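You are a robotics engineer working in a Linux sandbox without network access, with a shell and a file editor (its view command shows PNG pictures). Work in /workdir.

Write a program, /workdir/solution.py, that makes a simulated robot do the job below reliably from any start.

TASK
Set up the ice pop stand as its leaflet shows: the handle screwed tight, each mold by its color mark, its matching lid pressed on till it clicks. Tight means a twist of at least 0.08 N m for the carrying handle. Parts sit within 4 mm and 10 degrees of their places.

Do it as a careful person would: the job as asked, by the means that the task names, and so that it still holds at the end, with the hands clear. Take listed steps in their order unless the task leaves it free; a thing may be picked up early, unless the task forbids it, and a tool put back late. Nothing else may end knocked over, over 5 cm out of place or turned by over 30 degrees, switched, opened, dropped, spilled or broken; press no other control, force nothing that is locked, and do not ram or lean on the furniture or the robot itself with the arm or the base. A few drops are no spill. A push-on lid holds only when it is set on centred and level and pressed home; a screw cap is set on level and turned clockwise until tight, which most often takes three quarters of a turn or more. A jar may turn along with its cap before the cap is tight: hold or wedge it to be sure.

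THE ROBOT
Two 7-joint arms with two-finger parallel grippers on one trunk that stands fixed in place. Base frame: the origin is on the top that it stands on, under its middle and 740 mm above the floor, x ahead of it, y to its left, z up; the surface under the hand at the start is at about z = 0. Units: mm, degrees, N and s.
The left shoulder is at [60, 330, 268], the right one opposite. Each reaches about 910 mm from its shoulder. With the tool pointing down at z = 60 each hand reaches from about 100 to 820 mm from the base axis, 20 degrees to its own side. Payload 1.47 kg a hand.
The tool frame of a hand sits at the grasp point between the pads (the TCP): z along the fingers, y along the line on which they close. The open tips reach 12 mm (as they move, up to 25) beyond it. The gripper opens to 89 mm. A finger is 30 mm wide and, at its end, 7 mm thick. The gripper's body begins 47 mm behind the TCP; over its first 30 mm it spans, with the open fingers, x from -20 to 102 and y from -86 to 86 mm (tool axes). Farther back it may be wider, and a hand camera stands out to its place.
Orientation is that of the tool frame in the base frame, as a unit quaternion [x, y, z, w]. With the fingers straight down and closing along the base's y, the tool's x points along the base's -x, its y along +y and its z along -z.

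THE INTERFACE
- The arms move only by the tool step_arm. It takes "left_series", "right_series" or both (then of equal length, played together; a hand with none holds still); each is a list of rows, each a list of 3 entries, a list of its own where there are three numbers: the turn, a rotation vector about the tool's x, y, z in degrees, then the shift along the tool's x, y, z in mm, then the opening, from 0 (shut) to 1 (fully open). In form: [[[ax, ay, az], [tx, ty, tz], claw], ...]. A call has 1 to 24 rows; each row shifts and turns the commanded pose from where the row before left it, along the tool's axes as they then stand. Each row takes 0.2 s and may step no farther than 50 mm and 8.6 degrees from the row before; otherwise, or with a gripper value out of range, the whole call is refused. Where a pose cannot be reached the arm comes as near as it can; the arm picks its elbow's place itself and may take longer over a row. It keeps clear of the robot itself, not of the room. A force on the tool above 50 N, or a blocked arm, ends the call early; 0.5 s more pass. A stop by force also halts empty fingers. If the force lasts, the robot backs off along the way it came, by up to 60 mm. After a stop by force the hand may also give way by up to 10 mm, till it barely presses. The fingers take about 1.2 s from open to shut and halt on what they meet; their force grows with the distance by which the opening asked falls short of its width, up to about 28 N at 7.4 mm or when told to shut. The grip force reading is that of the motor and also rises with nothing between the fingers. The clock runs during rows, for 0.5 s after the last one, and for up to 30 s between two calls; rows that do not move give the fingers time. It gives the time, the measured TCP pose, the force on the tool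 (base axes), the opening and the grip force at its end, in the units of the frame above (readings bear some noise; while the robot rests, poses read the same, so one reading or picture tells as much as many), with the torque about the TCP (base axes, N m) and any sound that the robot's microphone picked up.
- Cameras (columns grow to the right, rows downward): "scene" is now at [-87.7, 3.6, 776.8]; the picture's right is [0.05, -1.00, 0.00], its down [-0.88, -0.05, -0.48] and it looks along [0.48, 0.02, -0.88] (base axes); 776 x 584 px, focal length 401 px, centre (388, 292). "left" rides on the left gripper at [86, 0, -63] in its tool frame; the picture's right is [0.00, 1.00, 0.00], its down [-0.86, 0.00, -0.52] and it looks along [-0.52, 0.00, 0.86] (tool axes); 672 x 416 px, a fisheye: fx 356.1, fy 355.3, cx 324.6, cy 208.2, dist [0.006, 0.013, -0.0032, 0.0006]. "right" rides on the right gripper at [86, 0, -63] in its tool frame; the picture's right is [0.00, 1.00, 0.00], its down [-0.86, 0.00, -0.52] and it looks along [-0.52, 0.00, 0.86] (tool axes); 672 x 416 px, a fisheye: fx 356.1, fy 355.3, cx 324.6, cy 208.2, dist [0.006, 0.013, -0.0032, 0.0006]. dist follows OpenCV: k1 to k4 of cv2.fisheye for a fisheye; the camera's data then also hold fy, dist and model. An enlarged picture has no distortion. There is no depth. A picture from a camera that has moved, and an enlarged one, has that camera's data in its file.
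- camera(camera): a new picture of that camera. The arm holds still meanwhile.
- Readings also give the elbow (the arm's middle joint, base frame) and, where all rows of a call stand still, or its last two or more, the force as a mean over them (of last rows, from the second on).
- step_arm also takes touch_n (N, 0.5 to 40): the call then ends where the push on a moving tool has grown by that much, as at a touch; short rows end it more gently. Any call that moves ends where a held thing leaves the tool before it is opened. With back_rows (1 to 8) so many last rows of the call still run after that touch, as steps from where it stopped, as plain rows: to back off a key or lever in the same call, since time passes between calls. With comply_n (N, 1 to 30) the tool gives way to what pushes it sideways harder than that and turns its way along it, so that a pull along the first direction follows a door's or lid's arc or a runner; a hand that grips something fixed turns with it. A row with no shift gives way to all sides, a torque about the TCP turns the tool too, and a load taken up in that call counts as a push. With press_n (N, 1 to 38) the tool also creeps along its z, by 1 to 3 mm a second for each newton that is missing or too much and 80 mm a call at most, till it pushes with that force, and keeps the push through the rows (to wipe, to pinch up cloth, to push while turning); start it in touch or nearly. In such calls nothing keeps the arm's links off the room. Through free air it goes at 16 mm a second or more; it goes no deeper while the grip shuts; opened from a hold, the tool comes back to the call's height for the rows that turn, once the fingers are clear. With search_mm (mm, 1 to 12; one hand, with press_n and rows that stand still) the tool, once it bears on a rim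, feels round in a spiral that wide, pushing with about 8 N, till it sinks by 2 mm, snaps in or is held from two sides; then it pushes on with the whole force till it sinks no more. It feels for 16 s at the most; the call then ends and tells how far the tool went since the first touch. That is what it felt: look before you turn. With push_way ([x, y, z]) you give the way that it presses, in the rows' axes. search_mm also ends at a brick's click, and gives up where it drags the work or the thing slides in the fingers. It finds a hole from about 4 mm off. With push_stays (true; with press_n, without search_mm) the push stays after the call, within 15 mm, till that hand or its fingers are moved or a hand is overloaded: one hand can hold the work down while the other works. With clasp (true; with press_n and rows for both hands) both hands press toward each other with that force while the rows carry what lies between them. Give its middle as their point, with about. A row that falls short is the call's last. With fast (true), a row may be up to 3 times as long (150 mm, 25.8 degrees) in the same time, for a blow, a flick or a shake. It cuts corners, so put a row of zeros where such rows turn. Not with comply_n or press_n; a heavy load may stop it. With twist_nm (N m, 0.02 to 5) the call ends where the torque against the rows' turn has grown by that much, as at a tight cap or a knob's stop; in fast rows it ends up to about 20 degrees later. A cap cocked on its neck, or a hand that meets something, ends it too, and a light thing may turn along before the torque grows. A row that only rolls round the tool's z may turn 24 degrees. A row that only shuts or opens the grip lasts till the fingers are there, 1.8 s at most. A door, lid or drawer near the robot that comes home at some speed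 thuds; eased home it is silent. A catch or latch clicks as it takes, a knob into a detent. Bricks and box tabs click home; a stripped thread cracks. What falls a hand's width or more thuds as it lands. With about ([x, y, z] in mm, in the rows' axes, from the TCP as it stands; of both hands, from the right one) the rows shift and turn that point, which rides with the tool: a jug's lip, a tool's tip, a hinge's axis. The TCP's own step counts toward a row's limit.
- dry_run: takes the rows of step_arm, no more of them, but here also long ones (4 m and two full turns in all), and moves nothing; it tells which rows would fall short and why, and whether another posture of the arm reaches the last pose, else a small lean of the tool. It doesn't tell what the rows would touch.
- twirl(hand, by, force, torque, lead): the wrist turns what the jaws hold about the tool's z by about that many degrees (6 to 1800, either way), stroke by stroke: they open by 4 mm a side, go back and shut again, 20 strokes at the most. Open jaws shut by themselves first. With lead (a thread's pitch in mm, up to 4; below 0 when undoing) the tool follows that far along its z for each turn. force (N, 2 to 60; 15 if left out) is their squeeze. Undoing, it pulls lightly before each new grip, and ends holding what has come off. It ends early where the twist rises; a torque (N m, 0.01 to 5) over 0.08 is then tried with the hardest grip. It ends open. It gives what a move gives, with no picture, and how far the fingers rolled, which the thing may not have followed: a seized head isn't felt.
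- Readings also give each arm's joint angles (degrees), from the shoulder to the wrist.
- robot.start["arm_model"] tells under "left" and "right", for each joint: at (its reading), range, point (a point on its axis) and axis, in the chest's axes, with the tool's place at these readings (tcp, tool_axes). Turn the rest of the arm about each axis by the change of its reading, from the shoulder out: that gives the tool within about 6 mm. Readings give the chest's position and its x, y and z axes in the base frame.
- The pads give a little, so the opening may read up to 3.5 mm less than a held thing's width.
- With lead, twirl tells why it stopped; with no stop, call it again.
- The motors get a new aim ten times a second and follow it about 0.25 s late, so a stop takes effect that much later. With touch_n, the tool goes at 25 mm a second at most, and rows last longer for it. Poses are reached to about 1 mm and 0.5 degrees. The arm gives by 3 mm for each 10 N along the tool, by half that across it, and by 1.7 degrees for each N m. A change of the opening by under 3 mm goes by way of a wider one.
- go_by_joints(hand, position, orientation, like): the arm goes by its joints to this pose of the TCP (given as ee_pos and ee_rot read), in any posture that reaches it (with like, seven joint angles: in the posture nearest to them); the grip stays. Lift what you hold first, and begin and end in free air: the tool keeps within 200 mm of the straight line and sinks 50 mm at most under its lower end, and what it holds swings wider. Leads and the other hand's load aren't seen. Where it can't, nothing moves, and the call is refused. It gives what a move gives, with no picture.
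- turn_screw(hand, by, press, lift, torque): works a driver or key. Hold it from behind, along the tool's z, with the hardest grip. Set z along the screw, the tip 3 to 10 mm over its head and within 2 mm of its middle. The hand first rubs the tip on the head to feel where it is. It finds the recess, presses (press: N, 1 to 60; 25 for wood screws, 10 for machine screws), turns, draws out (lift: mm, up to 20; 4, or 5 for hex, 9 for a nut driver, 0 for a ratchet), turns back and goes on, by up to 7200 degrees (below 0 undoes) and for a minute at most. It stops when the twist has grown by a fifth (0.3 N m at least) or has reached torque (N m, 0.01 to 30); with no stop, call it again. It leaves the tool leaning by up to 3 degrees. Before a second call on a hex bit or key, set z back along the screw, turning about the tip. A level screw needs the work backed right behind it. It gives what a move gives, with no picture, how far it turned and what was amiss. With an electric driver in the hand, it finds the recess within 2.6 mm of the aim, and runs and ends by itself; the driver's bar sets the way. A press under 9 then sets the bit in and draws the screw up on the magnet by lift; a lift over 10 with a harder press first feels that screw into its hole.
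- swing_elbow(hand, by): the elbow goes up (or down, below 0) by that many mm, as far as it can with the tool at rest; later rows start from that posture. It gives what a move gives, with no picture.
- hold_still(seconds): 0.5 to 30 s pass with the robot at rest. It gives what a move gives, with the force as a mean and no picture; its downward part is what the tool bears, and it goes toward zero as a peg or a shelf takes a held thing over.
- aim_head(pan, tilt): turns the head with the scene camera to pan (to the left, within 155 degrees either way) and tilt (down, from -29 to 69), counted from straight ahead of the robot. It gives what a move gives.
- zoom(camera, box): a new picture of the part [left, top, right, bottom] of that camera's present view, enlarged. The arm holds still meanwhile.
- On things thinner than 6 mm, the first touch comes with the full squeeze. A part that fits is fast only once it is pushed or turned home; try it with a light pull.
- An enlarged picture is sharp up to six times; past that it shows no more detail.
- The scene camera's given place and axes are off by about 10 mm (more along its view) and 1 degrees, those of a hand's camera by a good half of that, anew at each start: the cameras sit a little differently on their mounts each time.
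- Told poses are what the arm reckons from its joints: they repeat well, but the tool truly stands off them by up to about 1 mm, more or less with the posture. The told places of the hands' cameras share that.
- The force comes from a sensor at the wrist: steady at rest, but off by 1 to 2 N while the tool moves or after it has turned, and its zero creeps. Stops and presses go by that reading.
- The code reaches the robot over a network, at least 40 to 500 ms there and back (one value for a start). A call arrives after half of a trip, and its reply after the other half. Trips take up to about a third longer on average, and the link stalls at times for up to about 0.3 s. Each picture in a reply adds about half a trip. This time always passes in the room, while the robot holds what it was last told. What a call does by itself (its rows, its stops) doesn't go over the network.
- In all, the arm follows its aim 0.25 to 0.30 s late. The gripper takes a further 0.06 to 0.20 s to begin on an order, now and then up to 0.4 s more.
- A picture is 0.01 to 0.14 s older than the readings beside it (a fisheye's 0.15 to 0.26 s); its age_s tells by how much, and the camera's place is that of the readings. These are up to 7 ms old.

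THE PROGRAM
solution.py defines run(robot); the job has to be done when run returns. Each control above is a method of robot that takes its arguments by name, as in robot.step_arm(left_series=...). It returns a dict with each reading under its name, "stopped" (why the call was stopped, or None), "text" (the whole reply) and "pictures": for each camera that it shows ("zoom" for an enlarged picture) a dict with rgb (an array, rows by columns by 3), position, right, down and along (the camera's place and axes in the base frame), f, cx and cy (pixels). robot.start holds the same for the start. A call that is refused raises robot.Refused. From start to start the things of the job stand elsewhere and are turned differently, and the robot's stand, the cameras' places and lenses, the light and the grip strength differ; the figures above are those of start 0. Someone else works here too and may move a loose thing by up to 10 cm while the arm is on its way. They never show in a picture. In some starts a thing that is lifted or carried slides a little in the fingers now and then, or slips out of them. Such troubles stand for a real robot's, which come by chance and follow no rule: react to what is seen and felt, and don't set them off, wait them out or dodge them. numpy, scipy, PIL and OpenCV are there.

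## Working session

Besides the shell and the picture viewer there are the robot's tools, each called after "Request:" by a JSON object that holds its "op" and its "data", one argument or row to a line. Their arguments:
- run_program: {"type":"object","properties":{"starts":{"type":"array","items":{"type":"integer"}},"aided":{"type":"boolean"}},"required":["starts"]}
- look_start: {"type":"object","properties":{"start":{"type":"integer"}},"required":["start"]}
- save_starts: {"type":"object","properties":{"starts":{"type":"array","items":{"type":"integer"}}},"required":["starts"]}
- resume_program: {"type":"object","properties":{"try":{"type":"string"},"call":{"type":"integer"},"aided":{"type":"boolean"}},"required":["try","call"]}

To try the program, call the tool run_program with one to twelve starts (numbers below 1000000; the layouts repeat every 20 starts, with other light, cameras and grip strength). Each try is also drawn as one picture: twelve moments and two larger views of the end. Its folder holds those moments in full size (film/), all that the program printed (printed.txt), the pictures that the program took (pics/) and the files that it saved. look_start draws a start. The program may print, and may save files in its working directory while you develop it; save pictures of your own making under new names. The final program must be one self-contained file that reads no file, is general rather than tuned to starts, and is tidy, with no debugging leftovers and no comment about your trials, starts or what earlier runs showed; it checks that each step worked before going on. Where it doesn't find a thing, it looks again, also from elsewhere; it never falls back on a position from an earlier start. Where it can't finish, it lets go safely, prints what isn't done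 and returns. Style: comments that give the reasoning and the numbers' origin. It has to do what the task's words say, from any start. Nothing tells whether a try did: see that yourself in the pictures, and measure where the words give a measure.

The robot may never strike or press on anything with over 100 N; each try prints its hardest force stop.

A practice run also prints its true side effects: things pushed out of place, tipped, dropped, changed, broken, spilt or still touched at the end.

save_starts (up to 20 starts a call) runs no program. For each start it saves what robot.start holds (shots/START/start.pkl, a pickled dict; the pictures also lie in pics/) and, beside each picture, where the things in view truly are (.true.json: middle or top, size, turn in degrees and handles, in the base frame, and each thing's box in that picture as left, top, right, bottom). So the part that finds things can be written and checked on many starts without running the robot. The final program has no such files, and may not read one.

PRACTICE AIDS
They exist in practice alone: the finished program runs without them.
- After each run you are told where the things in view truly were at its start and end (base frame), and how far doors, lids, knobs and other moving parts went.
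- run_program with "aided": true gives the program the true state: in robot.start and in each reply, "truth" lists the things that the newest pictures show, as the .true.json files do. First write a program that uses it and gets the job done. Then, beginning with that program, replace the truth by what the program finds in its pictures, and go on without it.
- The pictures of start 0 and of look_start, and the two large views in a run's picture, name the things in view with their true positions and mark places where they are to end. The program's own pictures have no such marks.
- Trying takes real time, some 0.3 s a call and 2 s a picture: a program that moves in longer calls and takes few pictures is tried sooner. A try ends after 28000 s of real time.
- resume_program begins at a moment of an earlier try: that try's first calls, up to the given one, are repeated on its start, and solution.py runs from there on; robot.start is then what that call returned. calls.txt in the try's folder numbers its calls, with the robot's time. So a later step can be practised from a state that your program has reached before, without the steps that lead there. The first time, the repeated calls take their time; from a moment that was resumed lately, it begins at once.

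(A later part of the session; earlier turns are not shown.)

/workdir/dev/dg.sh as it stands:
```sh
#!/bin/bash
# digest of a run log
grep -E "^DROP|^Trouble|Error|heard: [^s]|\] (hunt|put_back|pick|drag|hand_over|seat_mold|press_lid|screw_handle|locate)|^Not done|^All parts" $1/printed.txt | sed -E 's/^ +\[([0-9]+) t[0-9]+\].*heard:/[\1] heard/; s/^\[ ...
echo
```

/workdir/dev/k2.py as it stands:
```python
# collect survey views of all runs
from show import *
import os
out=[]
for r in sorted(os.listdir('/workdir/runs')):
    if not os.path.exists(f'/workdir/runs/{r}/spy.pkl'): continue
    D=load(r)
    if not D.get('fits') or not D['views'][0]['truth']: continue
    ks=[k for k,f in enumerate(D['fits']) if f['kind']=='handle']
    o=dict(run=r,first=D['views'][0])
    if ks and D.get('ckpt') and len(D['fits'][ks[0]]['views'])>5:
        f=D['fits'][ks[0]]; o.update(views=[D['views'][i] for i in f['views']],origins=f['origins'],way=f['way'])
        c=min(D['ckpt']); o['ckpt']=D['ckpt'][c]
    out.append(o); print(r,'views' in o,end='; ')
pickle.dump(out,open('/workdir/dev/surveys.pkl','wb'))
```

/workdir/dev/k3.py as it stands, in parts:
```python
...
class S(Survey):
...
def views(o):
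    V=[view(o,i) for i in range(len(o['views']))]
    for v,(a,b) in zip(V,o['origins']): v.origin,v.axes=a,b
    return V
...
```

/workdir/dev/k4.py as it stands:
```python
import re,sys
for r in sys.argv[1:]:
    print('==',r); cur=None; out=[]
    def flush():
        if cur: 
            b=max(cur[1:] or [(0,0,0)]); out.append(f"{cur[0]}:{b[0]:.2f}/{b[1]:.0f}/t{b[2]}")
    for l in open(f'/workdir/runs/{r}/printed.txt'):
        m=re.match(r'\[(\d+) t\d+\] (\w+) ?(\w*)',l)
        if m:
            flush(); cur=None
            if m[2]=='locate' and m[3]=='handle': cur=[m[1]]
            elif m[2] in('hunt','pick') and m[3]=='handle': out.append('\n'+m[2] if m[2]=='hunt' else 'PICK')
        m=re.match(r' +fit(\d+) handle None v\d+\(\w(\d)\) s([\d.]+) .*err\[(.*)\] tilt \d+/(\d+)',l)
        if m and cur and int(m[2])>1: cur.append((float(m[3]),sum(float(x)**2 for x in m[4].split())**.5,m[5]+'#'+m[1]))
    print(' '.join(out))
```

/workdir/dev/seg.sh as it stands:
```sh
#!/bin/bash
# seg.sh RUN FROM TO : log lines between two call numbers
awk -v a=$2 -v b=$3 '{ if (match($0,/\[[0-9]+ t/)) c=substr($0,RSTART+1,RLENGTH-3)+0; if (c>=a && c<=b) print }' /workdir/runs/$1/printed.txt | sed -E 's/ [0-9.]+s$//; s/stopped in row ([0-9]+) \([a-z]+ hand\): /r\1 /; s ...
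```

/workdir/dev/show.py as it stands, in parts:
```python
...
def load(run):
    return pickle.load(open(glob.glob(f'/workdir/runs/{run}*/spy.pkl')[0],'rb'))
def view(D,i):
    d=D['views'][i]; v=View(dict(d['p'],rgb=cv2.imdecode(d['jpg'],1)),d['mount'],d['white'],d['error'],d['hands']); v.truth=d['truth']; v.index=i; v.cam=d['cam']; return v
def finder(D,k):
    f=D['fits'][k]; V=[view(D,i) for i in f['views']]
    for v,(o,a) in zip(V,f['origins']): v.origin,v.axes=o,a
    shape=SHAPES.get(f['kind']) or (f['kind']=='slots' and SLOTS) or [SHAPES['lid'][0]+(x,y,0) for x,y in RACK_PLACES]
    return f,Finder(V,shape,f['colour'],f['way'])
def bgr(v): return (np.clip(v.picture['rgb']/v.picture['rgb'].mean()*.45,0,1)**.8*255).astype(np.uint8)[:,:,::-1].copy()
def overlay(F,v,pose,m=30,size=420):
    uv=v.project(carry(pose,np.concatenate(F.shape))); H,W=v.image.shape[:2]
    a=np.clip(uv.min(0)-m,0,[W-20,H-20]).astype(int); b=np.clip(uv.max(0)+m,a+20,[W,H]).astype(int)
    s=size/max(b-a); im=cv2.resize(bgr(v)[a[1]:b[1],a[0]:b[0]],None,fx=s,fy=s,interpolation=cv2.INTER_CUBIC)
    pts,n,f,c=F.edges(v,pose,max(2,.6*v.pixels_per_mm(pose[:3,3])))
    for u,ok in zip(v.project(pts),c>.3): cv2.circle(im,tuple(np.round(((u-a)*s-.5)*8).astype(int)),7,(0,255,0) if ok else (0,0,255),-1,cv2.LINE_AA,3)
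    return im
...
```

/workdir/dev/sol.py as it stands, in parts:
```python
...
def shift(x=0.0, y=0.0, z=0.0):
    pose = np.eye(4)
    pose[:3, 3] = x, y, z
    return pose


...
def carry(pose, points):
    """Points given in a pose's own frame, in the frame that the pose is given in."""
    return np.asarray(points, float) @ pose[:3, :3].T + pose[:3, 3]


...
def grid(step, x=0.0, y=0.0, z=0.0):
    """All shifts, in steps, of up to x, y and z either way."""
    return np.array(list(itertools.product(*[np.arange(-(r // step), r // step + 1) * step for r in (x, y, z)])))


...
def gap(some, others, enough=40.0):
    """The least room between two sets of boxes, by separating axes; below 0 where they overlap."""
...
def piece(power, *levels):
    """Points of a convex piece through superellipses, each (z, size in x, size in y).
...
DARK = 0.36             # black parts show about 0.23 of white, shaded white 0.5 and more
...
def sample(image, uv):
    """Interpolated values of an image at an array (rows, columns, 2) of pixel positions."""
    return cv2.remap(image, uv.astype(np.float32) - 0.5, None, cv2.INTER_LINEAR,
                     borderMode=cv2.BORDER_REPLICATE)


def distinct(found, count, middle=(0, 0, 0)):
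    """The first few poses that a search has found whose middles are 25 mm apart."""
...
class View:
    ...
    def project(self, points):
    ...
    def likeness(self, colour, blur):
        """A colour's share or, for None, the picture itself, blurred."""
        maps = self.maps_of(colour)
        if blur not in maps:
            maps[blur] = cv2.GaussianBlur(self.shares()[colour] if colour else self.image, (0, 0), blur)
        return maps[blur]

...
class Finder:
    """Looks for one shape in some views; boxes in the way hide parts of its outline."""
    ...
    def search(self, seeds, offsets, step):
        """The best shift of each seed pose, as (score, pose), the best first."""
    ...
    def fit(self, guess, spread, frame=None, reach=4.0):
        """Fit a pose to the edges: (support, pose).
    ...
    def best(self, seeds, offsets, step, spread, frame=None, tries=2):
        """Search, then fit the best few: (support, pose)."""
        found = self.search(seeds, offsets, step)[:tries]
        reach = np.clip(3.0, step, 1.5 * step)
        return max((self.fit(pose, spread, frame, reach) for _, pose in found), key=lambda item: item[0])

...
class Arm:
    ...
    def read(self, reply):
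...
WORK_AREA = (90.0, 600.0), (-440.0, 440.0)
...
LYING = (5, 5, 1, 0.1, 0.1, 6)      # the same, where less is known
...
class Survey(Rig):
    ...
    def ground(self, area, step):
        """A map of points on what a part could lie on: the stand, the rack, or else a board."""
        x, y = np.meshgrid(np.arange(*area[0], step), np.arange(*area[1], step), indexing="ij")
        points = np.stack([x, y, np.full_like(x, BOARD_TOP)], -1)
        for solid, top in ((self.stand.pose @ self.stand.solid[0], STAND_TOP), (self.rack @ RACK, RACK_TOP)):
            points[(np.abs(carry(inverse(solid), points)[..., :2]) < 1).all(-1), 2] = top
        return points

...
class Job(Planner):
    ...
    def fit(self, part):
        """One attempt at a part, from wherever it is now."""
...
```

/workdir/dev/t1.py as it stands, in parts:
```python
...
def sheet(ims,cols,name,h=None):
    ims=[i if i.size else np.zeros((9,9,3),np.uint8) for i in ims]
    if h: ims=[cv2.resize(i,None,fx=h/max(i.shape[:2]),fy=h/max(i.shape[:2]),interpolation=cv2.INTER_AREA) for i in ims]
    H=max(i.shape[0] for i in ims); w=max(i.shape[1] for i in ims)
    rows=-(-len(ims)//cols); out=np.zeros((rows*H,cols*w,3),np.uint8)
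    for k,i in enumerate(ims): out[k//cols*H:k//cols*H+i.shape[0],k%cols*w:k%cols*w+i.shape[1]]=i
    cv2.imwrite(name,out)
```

Request:
{"op": "run_program", "data": {
  "starts": [137,140,156,162],
  "aided": true
}}

```text
start 137: the program ran to its end; ended at 842 s after 217 calls; force stops 0; side effects: none; picture: runs/024_start137/film.png
truly, at the start (base frame, mm): pop stand middle [290.0, -1.0, 25.0], turned -94.0 degrees; pop mold middle [270.0, 197.0, 21.0], turned -80.0 degrees; pop mold middle [393.0, 218.0, 21.0], turned -80.0 degrees; pop mold middle [314.0, 292.0, 21.0], turned -80.0 degrees; pop mold middle [427.0, 312.0, 21.0], turned -80.0 degrees; pop mold middle [276.0, -175.0, 21.0], turned -89.0 degrees; pop mold middle [362.0, -260.0, 21.0], turned -89.0 degrees; stick lid middle [410.0, 83.0, 71.0], turned -90.0 degrees; stick lid middle [410.0, 7.0, 71.0], turned -90.0 degrees; stick lid middle [410.0, -69.0, 71.0], turned -90.0 degrees; stick lid middle [478.0, 83.0, 71.0], turned -90.0 degrees; stick lid middle [478.0, 7.0, 71.0], turned -90.0 degrees; stick lid middle [478.0, -69.0, 71.0], turned -90.0 degrees; carrying handle middle [448.0, -171.0, 82.0], turned -89.0 degrees; lid rack middle [449.0, 7.0, 40.0], turned -90.0 degrees; handle board middle [364.0, -217.0, 16.0], turned -89.0 degrees
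truly, at the end (base frame, mm): pop stand middle [272.0, 0.0, 25.0], turned -95.0 degrees; pop mold middle [270.0, 197.0, 21.0], turned -80.0 degrees; pop mold middle [298.0, -69.0, 50.0], turned 86.0 degrees; pop mold middle [314.0, 292.0, 21.0], turned -80.0 degrees; pop mold middle [427.0, 312.0, 21.0], turned -80.0 degrees; pop mold middle [275.0, -175.0, 21.0], turned -89.0 degrees; pop mold middle [361.0, -260.0, 21.0], turned -89.0 degrees; stick lid middle [410.0, 83.0, 71.0], turned -90.0 degrees; stick lid middle [410.0, 7.0, 71.0], turned -90.0 degrees; stick lid middle [410.0, -69.0, 71.0], turned -90.0 degrees; stick lid middle [478.0, 83.0, 71.0], turned -90.0 degrees; stick lid middle [478.0, 7.0, 71.0], turned -90.0 degrees; stick lid middle [478.0, -69.0, 71.0], turned -90.0 degrees; carrying handle middle [272.0, 0.0, 109.0], turned -93.0 degrees; mold board middle [348.0, 254.0, 16.0], turned -80.0 degrees; handle board middle [363.0, -217.0, 16.0], turned -89.0 degrees
err[-0.2  1.7  0.5] tilt 89/89 0.2s
[192 t789] hand_over left
   fit238 mold yellow v70(r2) s0.85 [329.3 211.1 175.7] h90 err[-0.5  0.1  0.2] tilt 53/52 0.2s
[204 t816] seat_mold right 
   fit239 stand any v72(r1) s1.00 [271.3  -0.3  37.2] h-5 err[-0.7 -0.3 -0.3] tilt 0/0 0.1s
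   fit240 mold yellow v72(r2) s0.96 [301.4 -69.1 192.6] h174 err[-0.1 -0.6 -0.9] tilt 1/1 0.3s
   fit241 mold yellow v73(r1) s0.96 [298.  -68.8  92.2] h-5 err[-0.4  0.2 -0.3] tilt 1/0 0.1s
[214 t837] inspect
[214 t837] look_round
   fit242 rack any v74(s1) s0.79 [271.6   0.   37.1] h-5  0.2s
   fit243 rack any v74(s1) s0.78 [439.6   6.1  79.6] h0  0.2s
   fit244 mold blue v74(s1) s0.72 [383.2 300.3  21.6] h13 err[-2.4 -2.4 -0.4] tilt 89/89 0.1s
   fit245 mold blue v74(s1) s0.72 [382.9 300.4  21.6] h8 err[-2.  -5.5 -0.4] tilt 89/89 0.1s
   fit246 mold pink v74(s1) s0.71 [ 316.4 -259.3   23.1] h0 err[-2.2  1.   1. ] tilt 89/89 0.1s
   fit247 mold pink v74(s1) s0.71 [ 316.4 -259.3   23.1] h0 err[-2.2  1.   1. ] tilt 89/89 0.1s
   fit248 mold purple v74(s1) s0.95 [227.4 187.9  22.2] h10 err[-0.7 -1.6  0.1] tilt 89/89 0.1s
   fit249 mold black v74(s1) s1.00 [ 231.4 -174.3   22.6] h0 err[-1.1  0.8  0.6] tilt 89/89 0.1s
   fit250 mold green v74(s1) s0.83 [271.  281.3  22.4] h10 err[-1.1 -3.4  0.3] tilt 89/89 0.1s
   fit251 lid yellow v74(s1) s0.68 [475.   80.8  79. ] h-1 err[-2.9 -2.3 -1. ] tilt 0/0 0.1s
   fit252 lid yellow v74(s1) s0.68 [474.9  80.8  79. ] h-1 err[-3.1 -2.3 -1. ] tilt 0/0 0.1s
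   fit253 lid blue v74(s1) s0.68 [474.6 -69.   79.6] h0 err[-3.4 -0.  -0.4] tilt 0/0 0.1s
   fit254 lid blue v74(s1) s0.68 [474.6 -69.   79.6] h0 err[-3.4 -0.  -0.4] tilt 0/0 0.1s
   fit255 lid pink v74(s1) s0.78 [407.8   6.3  79.2] h0 err[-2.1 -0.7 -0.8] tilt 0/0 0.1s
   fit256 lid purple v74(s1) s0.72 [474.3   6.4  79.3] h0 err[-3.7 -0.6 -0.7] tilt 0/0 0.1s
   fit257 lid purple v74(s1) s0.72 [474.3   6.4  79.3] h0 err[-3.7 -0.6 -0.7] tilt 0/0 0.1s
   fit258 lid black v74(s1) s0.75 [407.8 -68.7  79.4] h-0 err[-2.1  0.2 -0.6] tilt 1/0 0.1s
   fit259 lid green v74(s1) s0.90 [408.3  82.2  78.7] h0 err[-1.7 -0.8 -1.3] tilt 0/0 0.1s
   fit260 handle None v75(s1) s0.90 [271.8  -0.1  37.1] h-5 err[-0.2  0.3 -0.4] tilt 0/0 0.0s
   fit261 mold yellow v75(s1) s0.98 [296.2 -68.3  92. ] h-5 err[-1.2  0.5 -0.5] tilt 1/0 0.1s
Not done: blue mold, pink mold, purple mold, black mold, green mold, yellow lid, blue lid, pink lid, purple lid, black lid, green lid
END calls 217 views 76 t 840 cpu 392 real 1349 rss 854

start 140: the program ran to its end; ended at 368 s after 128 calls; force stops 0; side effects: none; picture: runs/024_start140/film.png
truly, at the start (base frame, mm): pop stand middle [240.0, -3.0, 25.0], turned -94.0 degrees; pop mold middle [218.0, 197.0, 21.0], turned -86.0 degrees; pop mold middle [342.0, 206.0, 21.0], turned -86.0 degrees; pop mold middle [271.0, 287.0, 21.0], turned -86.0 degrees; pop mold middle [385.0, 296.0, 21.0], turned -86.0 degrees; pop mold middle [236.0, -170.0, 21.0], turned -90.0 degrees; pop mold middle [321.0, -256.0, 21.0], turned -90.0 degrees; stick lid middle [360.0, 83.0, 71.0], turned -90.0 degrees; stick lid middle [360.0, 7.0, 71.0], turned -90.0 degrees; stick lid middle [360.0, -69.0, 71.0], turned -90.0 degrees; stick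 lid middle [428.0, 83.0, 71.0], turned -90.0 degrees; stick lid middle [428.0, 7.0, 71.0], turned -90.0 degrees; stick lid middle [428.0, -69.0, 71.0], turned -90.0 degrees; carrying handle middle [399.0, -214.0, 82.0], turned 177.0 degrees; ice pop leaflet middle [579.0, -4.0, 133.0], turned -91.0 degrees; lid rack middle [399.0, 7.0, 40.0], turned -90.0 degrees
truly, at the end (base frame, mm): pop stand middle [238.0, 0.0, 25.0], turned -94.0 degrees; pop mold middle [218.0, 197.0, 21.0], turned -86.0 degrees; pop mold middle [265.0, -69.0, 50.0], turned 88.0 degrees; pop mold middle [271.0, 287.0, 21.0], turned -86.0 degrees; pop mold middle [385.0, 296.0, 21.0], turned -86.0 degrees; pop mold middle [236.0, -170.0, 21.0], turned -90.0 degrees; pop mold middle [321.0, -256.0, 21.0], turned -90.0 degrees; stick lid middle [360.0, 83.0, 71.0], turned -90.0 degrees; stick lid middle [360.0, 7.0, 71.0], turned -90.0 degrees; stick lid middle [360.0, -69.0, 71.0], turned -90.0 degrees; stick lid middle [428.0, 83.0, 71.0], turned -90.0 degrees; stick lid middle [428.0, 7.0, 71.0], turned -90.0 degrees; stick lid middle [428.0, -69.0, 71.0], turned -90.0 degrees; carrying handle middle [238.0, 0.0, 109.0], turned -49.0 degrees; mold board middle [301.0, 246.0, 16.0], turned -86.0 degrees; handle board middle [324.0, -213.0, 16.0], turned -90.0 degrees
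] fetch yellow mold
[96 t296] pick yellow mold left side 
   fit128 mold yellow v29(l1) s1.00 [300.1 202.7  22.9] h5 err[0.4 0.1 0.8] tilt 89/89 0.2s
   fit129 mold yellow v30(l1) s0.99 [300.4 203.2  22.7] h5 err[0.8 0.6 0.7] tilt 89/89 0.2s
[104 t314] hand_over left
   fit130 mold yellow v32(r2) s0.93 [290.  182.8 234.7] h91 err[0.5 0.5 0.2] tilt 36/37 0.3s
[115 t342] seat_mold right 
   fit131 stand any v34(r1) s1.00 [238.    0.2  37.4] h-4 err[-0.   0.2 -0.1] tilt 0/0 0.1s
   fit132 mold yellow v34(r2) s0.98 [272.1 -67.  190.7] h176 err[-0.1  0.2 -0.7] tilt 2/2 0.3s
   fit133 mold yellow v35(r1) s0.88 [265.7 -68.   92.1] h-4 err[ 0.5  0.9 -0.4] tilt 0/0 0.1s
[125 t362] inspect
[125 t362] look_round
   fit134 rack any v36(s1) s0.76 [238.    0.4  37.4] h-4  0.2s
   fit135 rack any v36(s1) s0.79 [394.    9.2  79.9] h1  0.2s
   fit136 mold blue v36(s1) s0.79 [339.7 291.   22.2] h7 err[-3.2  0.3  0.2] tilt 89/89 0.1s
   fit137 mold pink v36(s1) s0.65 [ 280.7 -256.1   22.4] h-0 err[ 2.2 -0.2  0.4] tilt 89/89 0.1s
   fit138 mold pink v36(s1) s0.67 [ 280.8 -256.3   22.4] h0 err[ 2.3 -0.2  0.4] tilt 89/89 0.1s
   fit139 mold purple v36(s1) s0.82 [173.6 193.1  22. ] h5 err[-2.1 -0.4 -0. ] tilt 89/89 0.1s
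   fit140 mold black v36(s1) s1.00 [ 195.1 -170.1   22.3] h0 err[1.6 0.  0.2] tilt 89/89 0.1s
   fit141 mold green v36(s1) s0.81 [225.5 282.3  23. ] h5 err[-3.2 -1.2  0.9] tilt 89/89 0.1s
   fit142 lid yellow v36(s1) s0.72 [426.8  84.5  79.9] h-0 err[-1.1  1.4 -0.1] tilt 0/0 0.1s
   fit143 lid yellow v36(s1) s0.72 [426.6  84.4  79.9] h0 err[-1.3  1.4 -0.1] tilt 0/0 0.2s
   fit144 lid blue v36(s1) s0.72 [428.2 -66.9  80.1] h1 err[0.2 2.1 0.1] tilt 0/0 0.1s
   fit145 lid blue v36(s1) s0.72 [428.2 -66.9  80.1] h1 err[0.2 2.1 0.1] tilt 0/0 0.2s
   fit146 lid pink v36(s1) s0.95 [360.    8.4  79.7] h1 err[ 0.   1.3 -0.3] tilt 1/0 0.1s
   fit147 lid purple v36(s1) s0.75 [427.2   9.   80. ] h0 err[-0.7  2.  -0. ] tilt 0/0 0.1s
   fit148 lid black v36(s1) s0.85 [360.4 -67.3  79.7] h0 err[ 0.6  1.7 -0.3] tilt 1/0 0.2s
   fit149 lid green v36(s1) s0.95 [358.9  84.7  79.7] h1 err[-1.   1.7 -0.3] tilt 1/0 0.1s
   fit150 handle None v37(s1) s0.88 [238.3   0.3  37.4] h-4 err[ 0.2  1.1 -0.1] tilt 1/0 0.0s
   fit151 mold yellow v37(s1) s0.98 [264.7 -67.1  92.6] h-3 err[0.2 1.6 0.1] tilt 1/0 0.1s
Not done: blue mold, pink mold, purple mold, black mold, green mold, yellow lid, blue lid, pink lid, purple lid, black lid, green lid
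END calls 128 views 38 t 366 cpu 68 real 663 rss 314

start 156: the program ran to its end; ended at 415 s after 130 calls; force stops 0; side effects: none; picture: runs/024_start156/film.png
truly, at the start (base frame, mm): pop stand middle [298.0, 14.0, 25.0], turned -91.0 degrees; pop mold middle [258.0, 208.0, 21.0], turned -88.0 degrees; pop mold middle [383.0, 212.0, 21.0], turned -88.0 degrees; pop mold middle [315.0, 296.0, 21.0], turned -88.0 degrees; pop mold middle [430.0, 299.0, 21.0], turned -88.0 degrees; pop mold middle [286.0, -170.0, 21.0], turned -90.0 degrees; pop mold middle [371.0, -256.0, 21.0], turned -90.0 degrees; stick lid middle [410.0, 83.0, 71.0], turned -90.0 degrees; stick lid middle [410.0, 7.0, 71.0], turned -90.0 degrees; stick lid middle [410.0, -69.0, 71.0], turned -90.0 degrees; stick lid middle [478.0, 83.0, 71.0], turned -90.0 degrees; stick lid middle [478.0, 7.0, 71.0], turned -90.0 degrees; stick lid middle [478.0, -69.0, 71.0], turned -90.0 degrees; carrying handle middle [444.0, -223.0, 82.0], turned -91.0 degrees; handle board middle [374.0, -213.0, 16.0], turned -90.0 degrees; lid rack middle [449.0, 7.0, 40.0], turned -90.0 degrees
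truly, at the end (base frame, mm): pop stand middle [286.0, 15.0, 25.0], turned -91.0 degrees; pop mold middle [258.0, 208.0, 21.0], turned -88.0 degrees; pop mold middle [315.0, -51.0, 50.0], turned 89.0 degrees; pop mold middle [315.0, 296.0, 21.0], turned -88.0 degrees; pop mold middle [430.0, 299.0, 21.0], turned -88.0 degrees; pop mold middle [286.0, -170.0, 21.0], turned -90.0 degrees; pop mold middle [371.0, -256.0, 21.0], turned -90.0 degrees; stick lid middle [410.0, 83.0, 71.0], turned -90.0 degrees; stick lid middle [410.0, 7.0, 71.0], turned -90.0 degrees; stick lid middle [410.0, -69.0, 71.0], turned -90.0 degrees; stick lid middle [478.0, 83.0, 71.0], turned -90.0 degrees; stick lid middle [478.0, 7.0, 71.0], turned -90.0 degrees; stick lid middle [478.0, -69.0, 71.0], turned -90.0 degrees; carrying handle middle [286.0, 15.0, 109.0], turned 49.0 degrees; mold board middle [344.0, 254.0, 16.0], turned -88.0 degrees; handle board middle [374.0, -213.0, 16.0], turned -90.0 degrees
8 210.6  22.8] h1 err[-0.7 -0.4  0.7] tilt 89/89 0.2s
[105 t350] hand_over left
   fit136 mold yellow v32(r2) s0.83 [290.5 178.4 234.2] h90 err[-0.7 -1.3 -0.6] tilt 35/37 0.2s
[117 t384] seat_mold right 
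   fit137 stand any v34(r1) s0.98 [285.1  14.9  37.3] h-1 err[-0.9 -0.1 -0.2] tilt 0/0 0.2s
   fit138 mold yellow v34(r2) s0.93 [320.4 -51.3 191.8] h179 err[-0.5 -0.3 -0.7] tilt 3/2 0.3s
   fit139 mold yellow v35(r1) s0.91 [315.7 -50.7  91.8] h-2 err[ 0.5  0.2 -0.7] tilt 0/0 0.1s
[127 t408] inspect
[127 t408] look_round
   fit140 rack any v36(s1) s0.85 [285.6  15.3  37.3] h-1  0.2s
   fit141 rack any v36(s1) s0.78 [448.1   5.3  80.3] h-0  0.2s
   fit142 mold blue v36(s1) s0.72 [390.1 299.7  22.3] h0 err[2.6 0.9 0.3] tilt 89/89 0.1s
   fit143 mold blue v36(s1) s0.72 [390.3 299.7  22.3] h0 err[2.7 0.9 0.3] tilt 89/89 0.1s
   fit144 mold pink v36(s1) s0.72 [ 327.7 -258.3   22.6] h-0 err[-0.8 -2.6  0.5] tilt 89/89 0.1s
   fit145 mold pink v36(s1) s0.74 [ 327.7 -258.4   22.6] h-0 err[-0.8 -2.7  0.5] tilt 89/89 0.1s
   fit146 mold purple v36(s1) s0.78 [216.2 209.4  22.6] h1 err[0.7 2.4 0.6] tilt 89/89 0.1s
   fit147 mold black v36(s1) s1.00 [ 243.  -171.3   22.1] h-0 err[-0.5 -1.5  0.1] tilt 89/89 0.1s
   fit148 mold green v36(s1) s0.87 [274.3 297.1  23. ] h1 err[1.8 2.1 1. ] tilt 89/89 0.1s
   fit149 lid yellow v36(s1) s0.70 [480.   82.5  80.3] h-1 err[ 2.1 -0.5  0.3] tilt 1/0 0.1s
   fit150 lid yellow v36(s1) s0.70 [479.9  82.6  80.3] h-1 err[ 2.  -0.4  0.3] tilt 1/0 0.2s
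   fit151 lid blue v36(s1) s0.72 [478.9 -70.4  80.6] h0 err[ 1.  -1.4  0.6] tilt 0/0 0.1s
   fit152 lid blue v36(s1) s0.72 [478.9 -70.4  80.6] h0 err[ 1.  -1.4  0.6] tilt 0/0 0.2s
   fit153 lid pink v36(s1) s0.85 [411.6   6.4  80.2] h-0 err[ 1.7 -0.6  0.2] tilt 1/0 0.1s
   fit154 lid purple v36(s1) s0.72 [479.4   6.3  80.5] h0 err[ 1.4 -0.7  0.5] tilt 0/0 0.1s
   fit155 lid purple v36(s1) s0.72 [479.4   6.3  80.5] h0 err[ 1.4 -0.7  0.5] tilt 0/0 0.1s
   fit156 lid black v36(s1) s0.75 [411.1 -70.2  80. ] h-0 err[ 1.2 -1.2  0. ] tilt 1/0 0.1s
   fit157 lid green v36(s1) s0.95 [411.7  83.3  80.4] h0 err[1.8 0.4 0.4] tilt 1/0 0.1s
   fit158 handle None v37(s1) s0.85 [285.7  15.1  38. ] h-1 err[0.5 0.1 0.5] tilt 1/0 0.0s
   fit159 mold yellow v37(s1) s0.97 [316.7 -51.4  93.1] h-2 err[ 1.3 -0.5  0.6] tilt 1/0 0.1s
Not done: blue mold, pink mold, purple mold, black mold, green mold, yellow lid, blue lid, pink lid, purple lid, black lid, green lid
END calls 130 views 38 t 412 cpu 70 real 703 rss 316

start 162: the program ran to its end; ended at 403 s after 134 calls; force stops 0; side effects: none; picture: runs/024_start162/film.png
truly, at the start (base frame, mm): pop stand middle [303.0, 43.0, 25.0], turned -90.0 degrees; pop mold middle [286.0, 234.0, 21.0], turned -90.0 degrees; pop mold middle [411.0, 234.0, 21.0], turned -90.0 degrees; pop mold middle [346.0, 320.0, 21.0], turned -90.0 degrees; pop mold middle [461.0, 320.0, 21.0], turned -90.0 degrees; pop mold middle [286.0, -120.0, 21.0], turned -90.0 degrees; pop mold middle [371.0, -206.0, 21.0], turned -90.0 degrees; stick lid middle [410.0, 133.0, 71.0], turned -90.0 degrees; stick lid middle [410.0, 57.0, 71.0], turned -90.0 degrees; stick lid middle [410.0, -19.0, 71.0], turned -90.0 degrees; stick lid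 middle [478.0, 133.0, 71.0], turned -90.0 degrees; stick lid middle [478.0, 57.0, 71.0], turned -90.0 degrees; stick lid middle [478.0, -19.0, 71.0], turned -90.0 degrees; carrying handle middle [474.0, -166.0, 82.0], turned 36.0 degrees; handle board middle [374.0, -163.0, 16.0], turned -90.0 degrees; mold board middle [374.0, 277.0, 16.0], turned -90.0 degrees
truly, at the end (base frame, mm): pop stand middle [268.0, 43.0, 25.0], turned -90.0 degrees; pop mold middle [286.0, 234.0, 21.0], turned -90.0 degrees; pop mold middle [300.0, -23.0, 50.0], turned 90.0 degrees; pop mold middle [346.0, 320.0, 21.0], turned -90.0 degrees; pop mold middle [461.0, 320.0, 21.0], turned -90.0 degrees; pop mold middle [286.0, -120.0, 21.0], turned -90.0 degrees; pop mold middle [371.0, -206.0, 21.0], turned -90.0 degrees; stick lid middle [410.0, 133.0, 71.0], turned -90.0 degrees; stick lid middle [410.0, 57.0, 71.0], turned -90.0 degrees; stick lid middle [410.0, -19.0, 71.0], turned -90.0 degrees; stick lid middle [478.0, 133.0, 71.0], turned -90.0 degrees; stick lid middle [478.0, 57.0, 71.0], turned -90.0 degrees; stick lid middle [478.0, -19.0, 71.0], turned -90.0 degrees; carrying handle middle [268.0, 43.0, 109.0], turned 172.0 degrees; mold board middle [374.0, 277.0, 16.0], turned -90.0 degrees; handle board middle [374.0, -163.0, 16.0], turned -90.0 degrees
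 h0 err[-0.1 -0.   0.7] tilt 89/89 0.2s
   fit137 mold yellow v32(l1) s1.00 [368.9 234.2  22.9] h0 err[0.3 0.4 0.8] tilt 89/89 0.2s
[109 t342] hand_over left
   fit138 mold yellow v34(r2) s0.89 [291.1 223.8 282.7] h85 err[-0.3  0.8  0.1] tilt 38/38 0.2s
[121 t374] seat_mold right 
   fit139 stand any v36(r1) s0.98 [267.   42.9  37.2] h-0 err[-1.  -0.1 -0.3] tilt 0/0 0.1s
   fit140 mold yellow v36(r2) s0.88 [301.6 -23.2 193.4] h180 err[-0.3 -0.2 -0.1] tilt 0/1 0.3s
   fit141 mold yellow v37(r1) s0.92 [300.1 -22.9  92.1] h0 err[-0.6  0.2 -0.4] tilt 1/0 0.1s
[131 t396] inspect
[131 t396] look_round
   fit142 rack any v38(s1) s0.80 [266.8  43.   37.2] h-1  0.1s
   fit143 rack any v38(s1) s0.77 [441.7  56.2  79.7] h-0  0.1s
   fit144 mold blue v38(s1) s0.71 [417.4 318.6  21.7] h-1 err[-1.2 -2.2 -0.3] tilt 89/89 0.1s
   fit145 mold blue v38(s1) s0.71 [417.4 318.7  21.7] h-1 err[-1.1 -2.2 -0.3] tilt 89/89 0.1s
   fit146 mold pink v38(s1) s0.76 [ 326.4 -205.6   22.8] h0 err[-2.1  0.8  0.7] tilt 89/89 0.1s
   fit147 mold purple v38(s1) s0.80 [242.9 232.9  21.9] h0 err[-0.6 -1.1 -0.1] tilt 89/89 0.1s
   fit148 mold black v38(s1) s1.00 [ 242.1 -119.3   22.6] h-0 err[-1.4  0.6  0.6] tilt 89/89 0.1s
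   fit149 mold green v38(s1) s0.94 [302.6 318.6  22.2] h0 err[-0.9 -1.2  0.2] tilt 89/89 0.1s
   fit150 lid yellow v38(s1) s0.72 [476.3 131.8  78.9] h-1 err[-1.7 -1.3 -1.1] tilt 1/0 0.1s
   fit151 lid yellow v38(s1) s0.72 [476.1 131.8  78.9] h-0 err[-1.8 -1.3 -1.1] tilt 1/0 0.1s
   fit152 lid blue v38(s1) s0.70 [475.8 -19.1  79.4] h1 err[-2.2 -0.1 -0.6] tilt 0/0 0.1s
   fit153 lid blue v38(s1) s0.72 [475.9 -19.1  79.4] h1 err[-2.1 -0.1 -0.6] tilt 0/0 0.1s
   fit154 lid pink v38(s1) s0.88 [407.8  56.6  79.3] h0 err[-2.1 -0.4 -0.7] tilt 0/0 0.1s
   fit155 lid purple v38(s1) s0.65 [475.8  56.7  79.3] h-0 err[-2.2 -0.3 -0.7] tilt 0/0 0.1s
   fit156 lid purple v38(s1) s0.65 [475.8  56.7  79.3] h-0 err[-2.2 -0.3 -0.7] tilt 0/0 0.1s
   fit157 lid black v38(s1) s0.75 [408.  -19.   78.9] h-0 err[-1.9  0.  -1.1] tilt 1/0 0.1s
   fit158 lid green v38(s1) s0.82 [408.4 132.4  79.1] h1 err[-1.5 -0.6 -0.9] tilt 1/0 0.1s
   fit159 handle None v39(s1) s0.88 [267.3  42.8  37. ] h-0 err[-1.1 -0.2 -0.5] tilt 0/0 0.0s
   fit160 mold yellow v39(s1) s0.98 [297.1 -23.1  92.3] h-0 err[-2.4 -0.1 -0.2] tilt 1/0 0.1s
Not done: blue mold, pink mold, purple mold, black mold, green mold, yellow lid, blue lid, pink lid, purple lid, black lid, green lid
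END calls 134 views 40 t 400 cpu 71 real 717 rss 316
```

```bash
cd /workdir; for r in 137 140 156 162; do echo "== $r"; grep -E "^poses" runs/024_start$r/printed.txt | cut -c1-90; bash dev/dg.sh runs/024_start$r | cut -c1-260 | grep -v "^ *Not done"; grep -E "twirl" runs/024_start$r/printed.txt | sed -E 's/ +/ /g; s/the twist at the wrist rose to the/ /' | cut -c1-150; grep -B7 "too near" runs/024_start$r/printed.txt | grep -E "step_arm|stand any" | cut -c1-170; done; python3 dev/k4.py 024_start137
```

```text
== 137
poses [('stand', [290.0, -1.0, 37.0]), ('handle', None), ('yellow mold', [393.0, 217.0, 21
34:hunt handle; 34:locate handle; 44:locate handle; 52:locate handle; 59:locate handle; 66:locate handle; 74:locate handle; 81:locate handle; 87:locate handle; 95:locate handle; 102:locate handle; 109:locate handle; 116:locate handle; 124:pick handle right end
!! forced.
   163:screw_handle left; 
!! the stand was too near to the robot to work on.
   184:pick yellow mold left side; 192:hand_over left; 204:seat_mold right; Not done: blue mold, pink mold, purple mold, black mold, green mold, yellow lid, blue lid, pink lid, purple lid, black lid, green lid; 

 [148 t650] twirl right [290.7 -1.4 185.4] F[-0.1 0. -0.3] w47.6 fingers rolled: 360.0 | strokes: 3
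 [166 t746] twirl left [290.5 -0.8 185.3] F[-0.7 1.7 -1.3] w47.6   torque asked for fingers rolled: 675.0 | strokes: 6
   fit212 stand any v62(r2) s1.00 [290.6   0.2  37.2] h-4 err[-0.4  1.2 -0.3] tilt 0/0 0.3s
   fit216 stand any v65(l1) s0.93 [290.8  -0.2  37.1] h-5 err[-0.2  0.8 -0.4] tilt 0/0 0.1s
   [179 t764] step_arm left [272.2   0.1 182.3] F[-2.5 -1.3  0. ] w32.0 stopped in row 6 (left hand): TOUCH 
== 140
poses [('stand', [240.0, -2.0, 37.0]), ('handle', [399.0, -212.0, 95.0]), ('yellow mold', 
34:pick handle right end; 50:screw_handle right; 
!! forced.
   74:screw_handle left; 
!! the stand was too near to the robot to work on.
   96:pick yellow mold left side; 104:hand_over left; 115:seat_mold right; Not done: blue mold, pink mold, purple mold, black mold, green mold, yellow lid, blue lid, pink lid, purple lid, black lid, green lid; 

 [59 t172] twirl right [239.9 -2.2 184.9] F[0.1 0. 0.6] w47.6 fingers rolled: 360.0 | strokes: 4
 [77 t269] twirl left [240. -2.3 183.6] F[-0.2 -1. -0.8] w47.6   torque asked for fingers rolled: 672.0 | strokes: 6
   fit107 stand any v24(r2) s1.00 [240.2  -1.5  37.4] h-4 err[ 0.2  0.5 -0.1] tilt 0/0 0.3s
   fit111 stand any v27(l1) s0.99 [239.9  -2.2  37.4] h-4 err[-0.1 -0.2 -0.1] tilt 0/0 0.2s
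   [90 t288] step_arm left [237.7  -0.5 182.3] F[-2.8  1.5  0.5] w31.6 stopped in row 3 (left hand): TOUCH 
== 156
poses [('stand', [298.0, 14.0, 37.0]), ('handle', [443.0, -222.0, 95.0]), ('yellow mold', 
35:pick handle right end; 52:screw_handle right; 
!! forced.
   76:screw_handle left; 
!! the stand was too near to the robot to work on.
   97:pick yellow mold left side; 105:hand_over left; 117:seat_mold right; Not done: blue mold, pink mold, purple mold, black mold, green mold, yellow lid, blue lid, pink lid, purple lid, black lid, green lid; 

 [61 t196] twirl right [298.5 13.7 186.3] F[0.3 0. 0. ] w47.6 fingers rolled: 360.0 | strokes: 4
 [79 t299] twirl left [298.9 14.3 184.5] F[0. 0. 0.] w47.6   torque asked for fingers rolled: 675.0 | strokes: 6
   fit109 stand any v24(r2) s1.00 [298.3  14.4  37.2] h-1 err[-0.7  0.4 -0.3] tilt 0/0 0.4s
   fit113 stand any v27(l1) s0.91 [298.5  14.5  37.2] h-1 err[-0.5  0.5 -0.3] tilt 0/0 0.2s
   [92 t322] step_arm left [286.   15.6 182.7] F[-2.8 -0.4  0. ] w31.9 stopped in row 5 (left hand): TOUCH 
== 162
poses [('stand', [302.0, 43.0, 37.0]), ('handle', [473.0, -165.0, 95.0]), ('yellow mold', 
34:pick handle right end; 51:screw_handle right; 
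!! forced.
   80:screw_handle left; 
!! the stand was too near to the robot to work on.
   101:pick yellow mold left side; 109:hand_over left; 121:seat_mold right; Not done: blue mold, pink mold, purple mold, black mold, green mold, yellow lid, blue lid, pink lid, purple lid, black lid, green lid; 

 [65 t193] twirl right [302. 42.7 184. ] F[-0.3 -0.1 0.3] w47.7 fingers rolled: 360.0 | strokes: 4
 [83 t294] twirl left [302.4 42.6 183. ] F[ 0.1 0.6 -0.7] w47.7   torque asked for fingers rolled: 675.0 | strokes: 6
   fit112 stand any v26(r2) s0.93 [301.6  44.3  37.2] h-0 err[-1.4  1.3 -0.3] tilt 0/0 0.3s
   fit116 stand any v29(l1) s0.98 [301.2  43.   37.1] h-0 err[-1.8 -0.1 -0.4] tilt 0/0 0.2s
   [96 t316] step_arm left [267.4  43.1 182.5] F[-1.9 -1.4 -0.1] w31.6 stopped in row 10 (left hand): TOUCH 
== 024_start137

hunt 34:0.33/213/t0#80 44:0.10/796/t0#98 52:0.26/884/t0#102 59:0.07/783/t0#114 66:0.33/275/t0#120 74:0.28/201/t0#126 81:0.46/246/t0#134 87:0.26/236/t0#142 95:0.28/466/t0#152 102:0.18/240/t0#160 109:0.36/330/t0#170 116:0.79/1/t0#172 PICK
```

```bash
cd /workdir/dev; bash seg.sh 024_start137 0 34 | grep "handle None" | head -12 | cut -c1-110; cat > k6.py <<'E'
from show import *
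D=load(sys.argv[1]); ks=[k for k,f in enumerate(D['fits']) if f['kind']=='handle']
f,F=finder(D,ks[1]); v=F.views[-1]; t=[t for t in v.truth if t['name']=='carrying handle'][0]['centre']; true=shift(*t[:2],10)
H=Finder([v],F.shape,None,F.in_the_way); print(v.image.shape,H.search([true],grid(3,14,14),3.)[0][0],H.best([true],grid(2,8,8),2,LYING)[0],F.fit(true,LYING)[0])
print([round(H.search([D['fits'][k]['pose']],grid(3,6,6),3.)[0][0],2) for k in ks[:12:2]])
uv=v.project(carry(true,[(0,0,70)]))[0].astype(int); im=bgr(v)[uv[1]-70:uv[1]+70,uv[0]-70:uv[0]+70]
sheet([cv2.resize(im,(560,560),interpolation=cv2.INTER_CUBIC),overlay(H,v,true,size=560)],2,'../pics/a.png')
E
python3 k6.py 024_start137
```

```text
 fit63 handle None v10(s1) s0.25 [ 237.3 -145.9 10.1] h1 err[-210.7 25.1 -0.4] tilt 0/0
 fit64 handle None v10(s9) s0.09 [ 237. -146.4 9.7] h1 err[-210.9 24.6 -0.8] tilt 0/0
 fit65 handle None v10(s1) s0.24 [365.2 153. 10. ] h0 err[-82.8 324. -0.5] tilt 0/0
 fit66 handle None v10(s9) s0.09 [365.6 152.9 9.3] h2 err[-82.4 323.9 -1.2] tilt 0/0
 fit67 handle None v10(s1) s0.25 [390.3 123.8 10. ] h0 err[-57.7 294.8 -0.5] tilt 0/0
 fit68 handle None v10(s9) s0.20 [389.7 124.2 10.4] h0 err[-58.4 295.3 -0.1] tilt 0/0
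 fit69 handle None v10(s1) s0.31 [233.2 166.7 10. ] h-0 err[-214.8 337.7 -0.5] tilt 0/0
 fit70 handle None v10(s9) s0.11 [233.6 167.6 10. ] h-1 err[-214.4 338.6 -0.5] tilt 0/0
 fit71 handle None v10(s1) s0.19 [268.9 167.9 10. ] h-0 err[-179.1 338.9 -0.5] tilt 0/0
 fit72 handle None v10(s9) s0.10 [268.6 168. 10.6] h-1 err[-179.4 339. 0.1] tilt 0/0
 fit73 handle None v10(s1) s0.29 [517.7 177. 10. ] h0 err[ 69.7 348. -0.5] tilt 0/0
 fit74 handle None v10(s9) s0.26 [518.8 176.8 10.4] h0 err[ 70.8 347.8 -0.1] tilt 0/0
(584, 776, 3) 0.14264412583975955 0.626736111111111 0.5070498135705317
[0.21, 0.22, 0.2, 0.19, 0.15, 0.19]
```

View /workdir/pics/a.png

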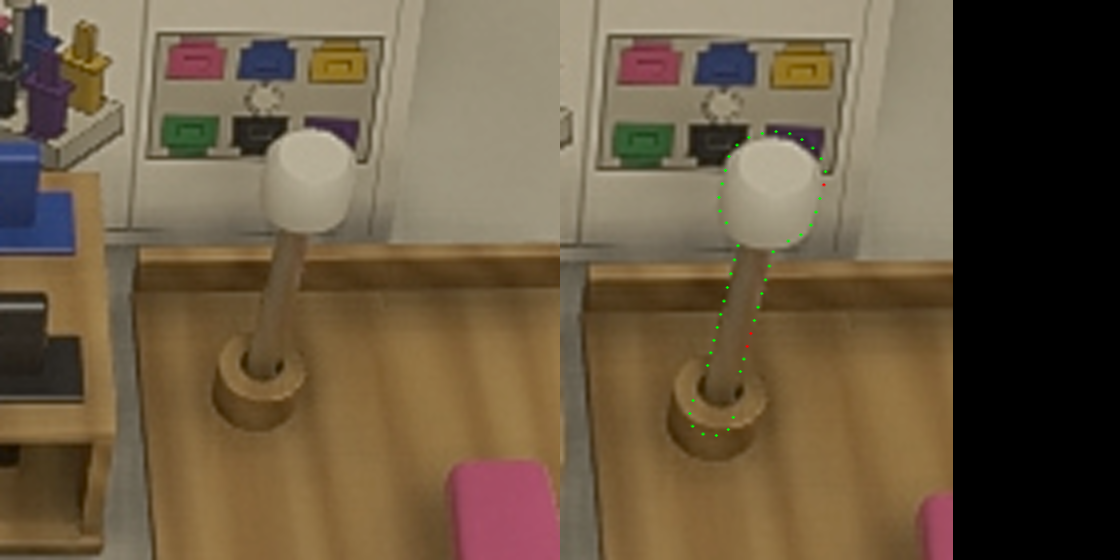

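```bash
cd /workdir/dev; python3 - <<'E'
import re
s=open('k2.py').read()
s=s.replace("ks=[k for k,f in enumerate(D['fits']) if f['kind']=='handle']","ks=[k for k,f in enumerate(D['fits']) if f['kind']=='handle' and len(f['views'])>5]")
open('k2.py','w').write(s)
E
python3 k2.py >/dev/null; cat > k7.py <<'E'
from k3 import *
class Gate(Finder):
    def contrast(self, view, pose, offsets, step):
        total, count = super().contrast(view, pose, offsets, step)
        middle = sample(view.likeness(None, self.blur), view.project(carry(pose,(0,0,130)) + offsets)[None])[0]
        return np.array([total * (middle.min(1) > np.maximum(0.8 * middle.max(1), DARK)), count])
for i,o in enumerate(T):
    if i%2!=int(sys.argv[1]) or 'views' not in o or 'rack' not in o['ckpt']['extra']: continue
    V=views(o); s=S(o); t=[t for t in V[-1].truth if t['name']=='carrying handle'][0]['centre']; row=[]
    spots = [spot for spot in s.ground(WORK_AREA, 28.0).reshape(-1, 3) if gap(shift(*spot) @ s.handle.solid, s.backdrop) > 0]
    for shape,blur in ((s.handle.shape,3),(s.handle.shape[2:],3),(s.handle.shape[2:]+[piece(2,(80,12,12),(117,12,12))],3)):
        F=Gate(V[-1:],shape,None,o['way']); F.blur=blur
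        found=F.search([shift(*p) for p in spots],grid(2,14,14),3.); C=distinct(found,12); sc=[next(a for a,q in found if q is p) for p in C]
        k=[j for j,p in enumerate(C) if np.hypot(*(p[:2,3]-t[:2]))<8]
        row.append(f"{k[0]} {sc[k[0]]:.2f}/{sc[0 if k[0] else 1]:.2f}" if k else 'none')
    print(o['run'],' | '.join(row),flush=True)
E
(timeout 550 python3 k7.py 0 > /tmp/o1 2>&1 & timeout 550 python3 k7.py 1 > /tmp/o2 2>&1; wait); cat /tmp/o1 /tmp/o2 | sort
```

```text
016_start34 0 0.26/0.21 | 1 0.29/0.30 | none
016_start45 0 0.34/0.25 | 0 0.49/0.25 | 0 0.32/0.21
017_start101 0 0.30/0.23 | 0 0.51/0.26 | 0 0.33/0.19
017_start102 0 0.34/0.20 | 0 0.33/0.27 | 0 0.30/0.21
017_start103 0 0.27/0.22 | 0 0.53/0.22 | 0 0.31/0.20
017_start105 0 0.34/0.22 | 0 0.52/0.23 | 0 0.30/0.21
017_start107 0 0.41/0.29 | 0 0.55/0.26 | 0 0.41/0.20
017_start108 3 0.19/0.23 | 0 0.49/0.23 | 0 0.26/0.20
017_start109 0 0.20/0.20 | 0 0.29/0.26 | 5 0.17/0.22
019_start104 0 0.27/0.21 | 0 0.28/0.22 | 3 0.18/0.19
019_start107 0 0.42/0.27 | 0 0.53/0.24 | 0 0.39/0.22
019_start108 0 0.22/0.22 | 0 0.49/0.23 | 0 0.26/0.22
019_start109 0 0.36/0.20 | 0 0.36/0.30 | 0 0.27/0.23
020_start111 0 0.27/0.22 | 0 0.42/0.27 | 0 0.24/0.23
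020_start112 0 0.33/0.19 | 0 0.51/0.24 | 0 0.34/0.26
020_start113 0 0.37/0.25 | 0 0.37/0.25 | 0 0.41/0.23
020_start116 0 0.35/0.28 | 0 0.42/0.28 | 0 0.25/0.19
021_start110 0 0.31/0.25 | 0 0.32/0.28 | 1 0.23/0.25
021_start115 0 0.43/0.22 | 0 0.60/0.21 | 0 0.55/0.21
021_start118 0 0.31/0.23 | 0 0.44/0.27 | 0 0.30/0.22
021_start122 0 0.34/0.21 | 0 0.33/0.25 | 0 0.30/0.21
022_start121 0 0.28/0.21 | 0 0.49/0.29 | 0 0.29/0.21
022_start125 0 0.32/0.23 | 0 0.47/0.25 | 0 0.26/0.18
022_start127 0 0.42/0.28 | 0 0.50/0.26 | 0 0.38/0.20
022_start132 0 0.30/0.22 | 0 0.49/0.23 | 0 0.28/0.20
022_start134 0 0.30/0.20 | 0 0.38/0.30 | 2 0.24/0.29
022_start135 0 0.39/0.22 | 0 0.55/0.22 | 0 0.49/0.21
023_start139 0 0.32/0.25 | 0 0.54/0.26 | 0 0.38/0.22
023_start143 0 0.25/0.19 | 0 0.53/0.28 | 0 0.32/0.22
023_start147 0 0.42/0.28 | 0 0.53/0.25 | 0 0.36/0.22
023_start154 0 0.32/0.26 | 0 0.38/0.28 | 0 0.28/0.24
024_start137 8 0.15/0.23 | 0 0.43/0.30 | 0 0.22/0.21
024_start140 0 0.27/0.22 | 1 0.26/0.26 | 3 0.19/0.23
024_start156 0 0.27/0.23 | 0 0.38/0.29 | 1 0.20/0.20
024_start162 0 0.35/0.22 | 0 0.37/0.25 | 0 0.30/0.24
```

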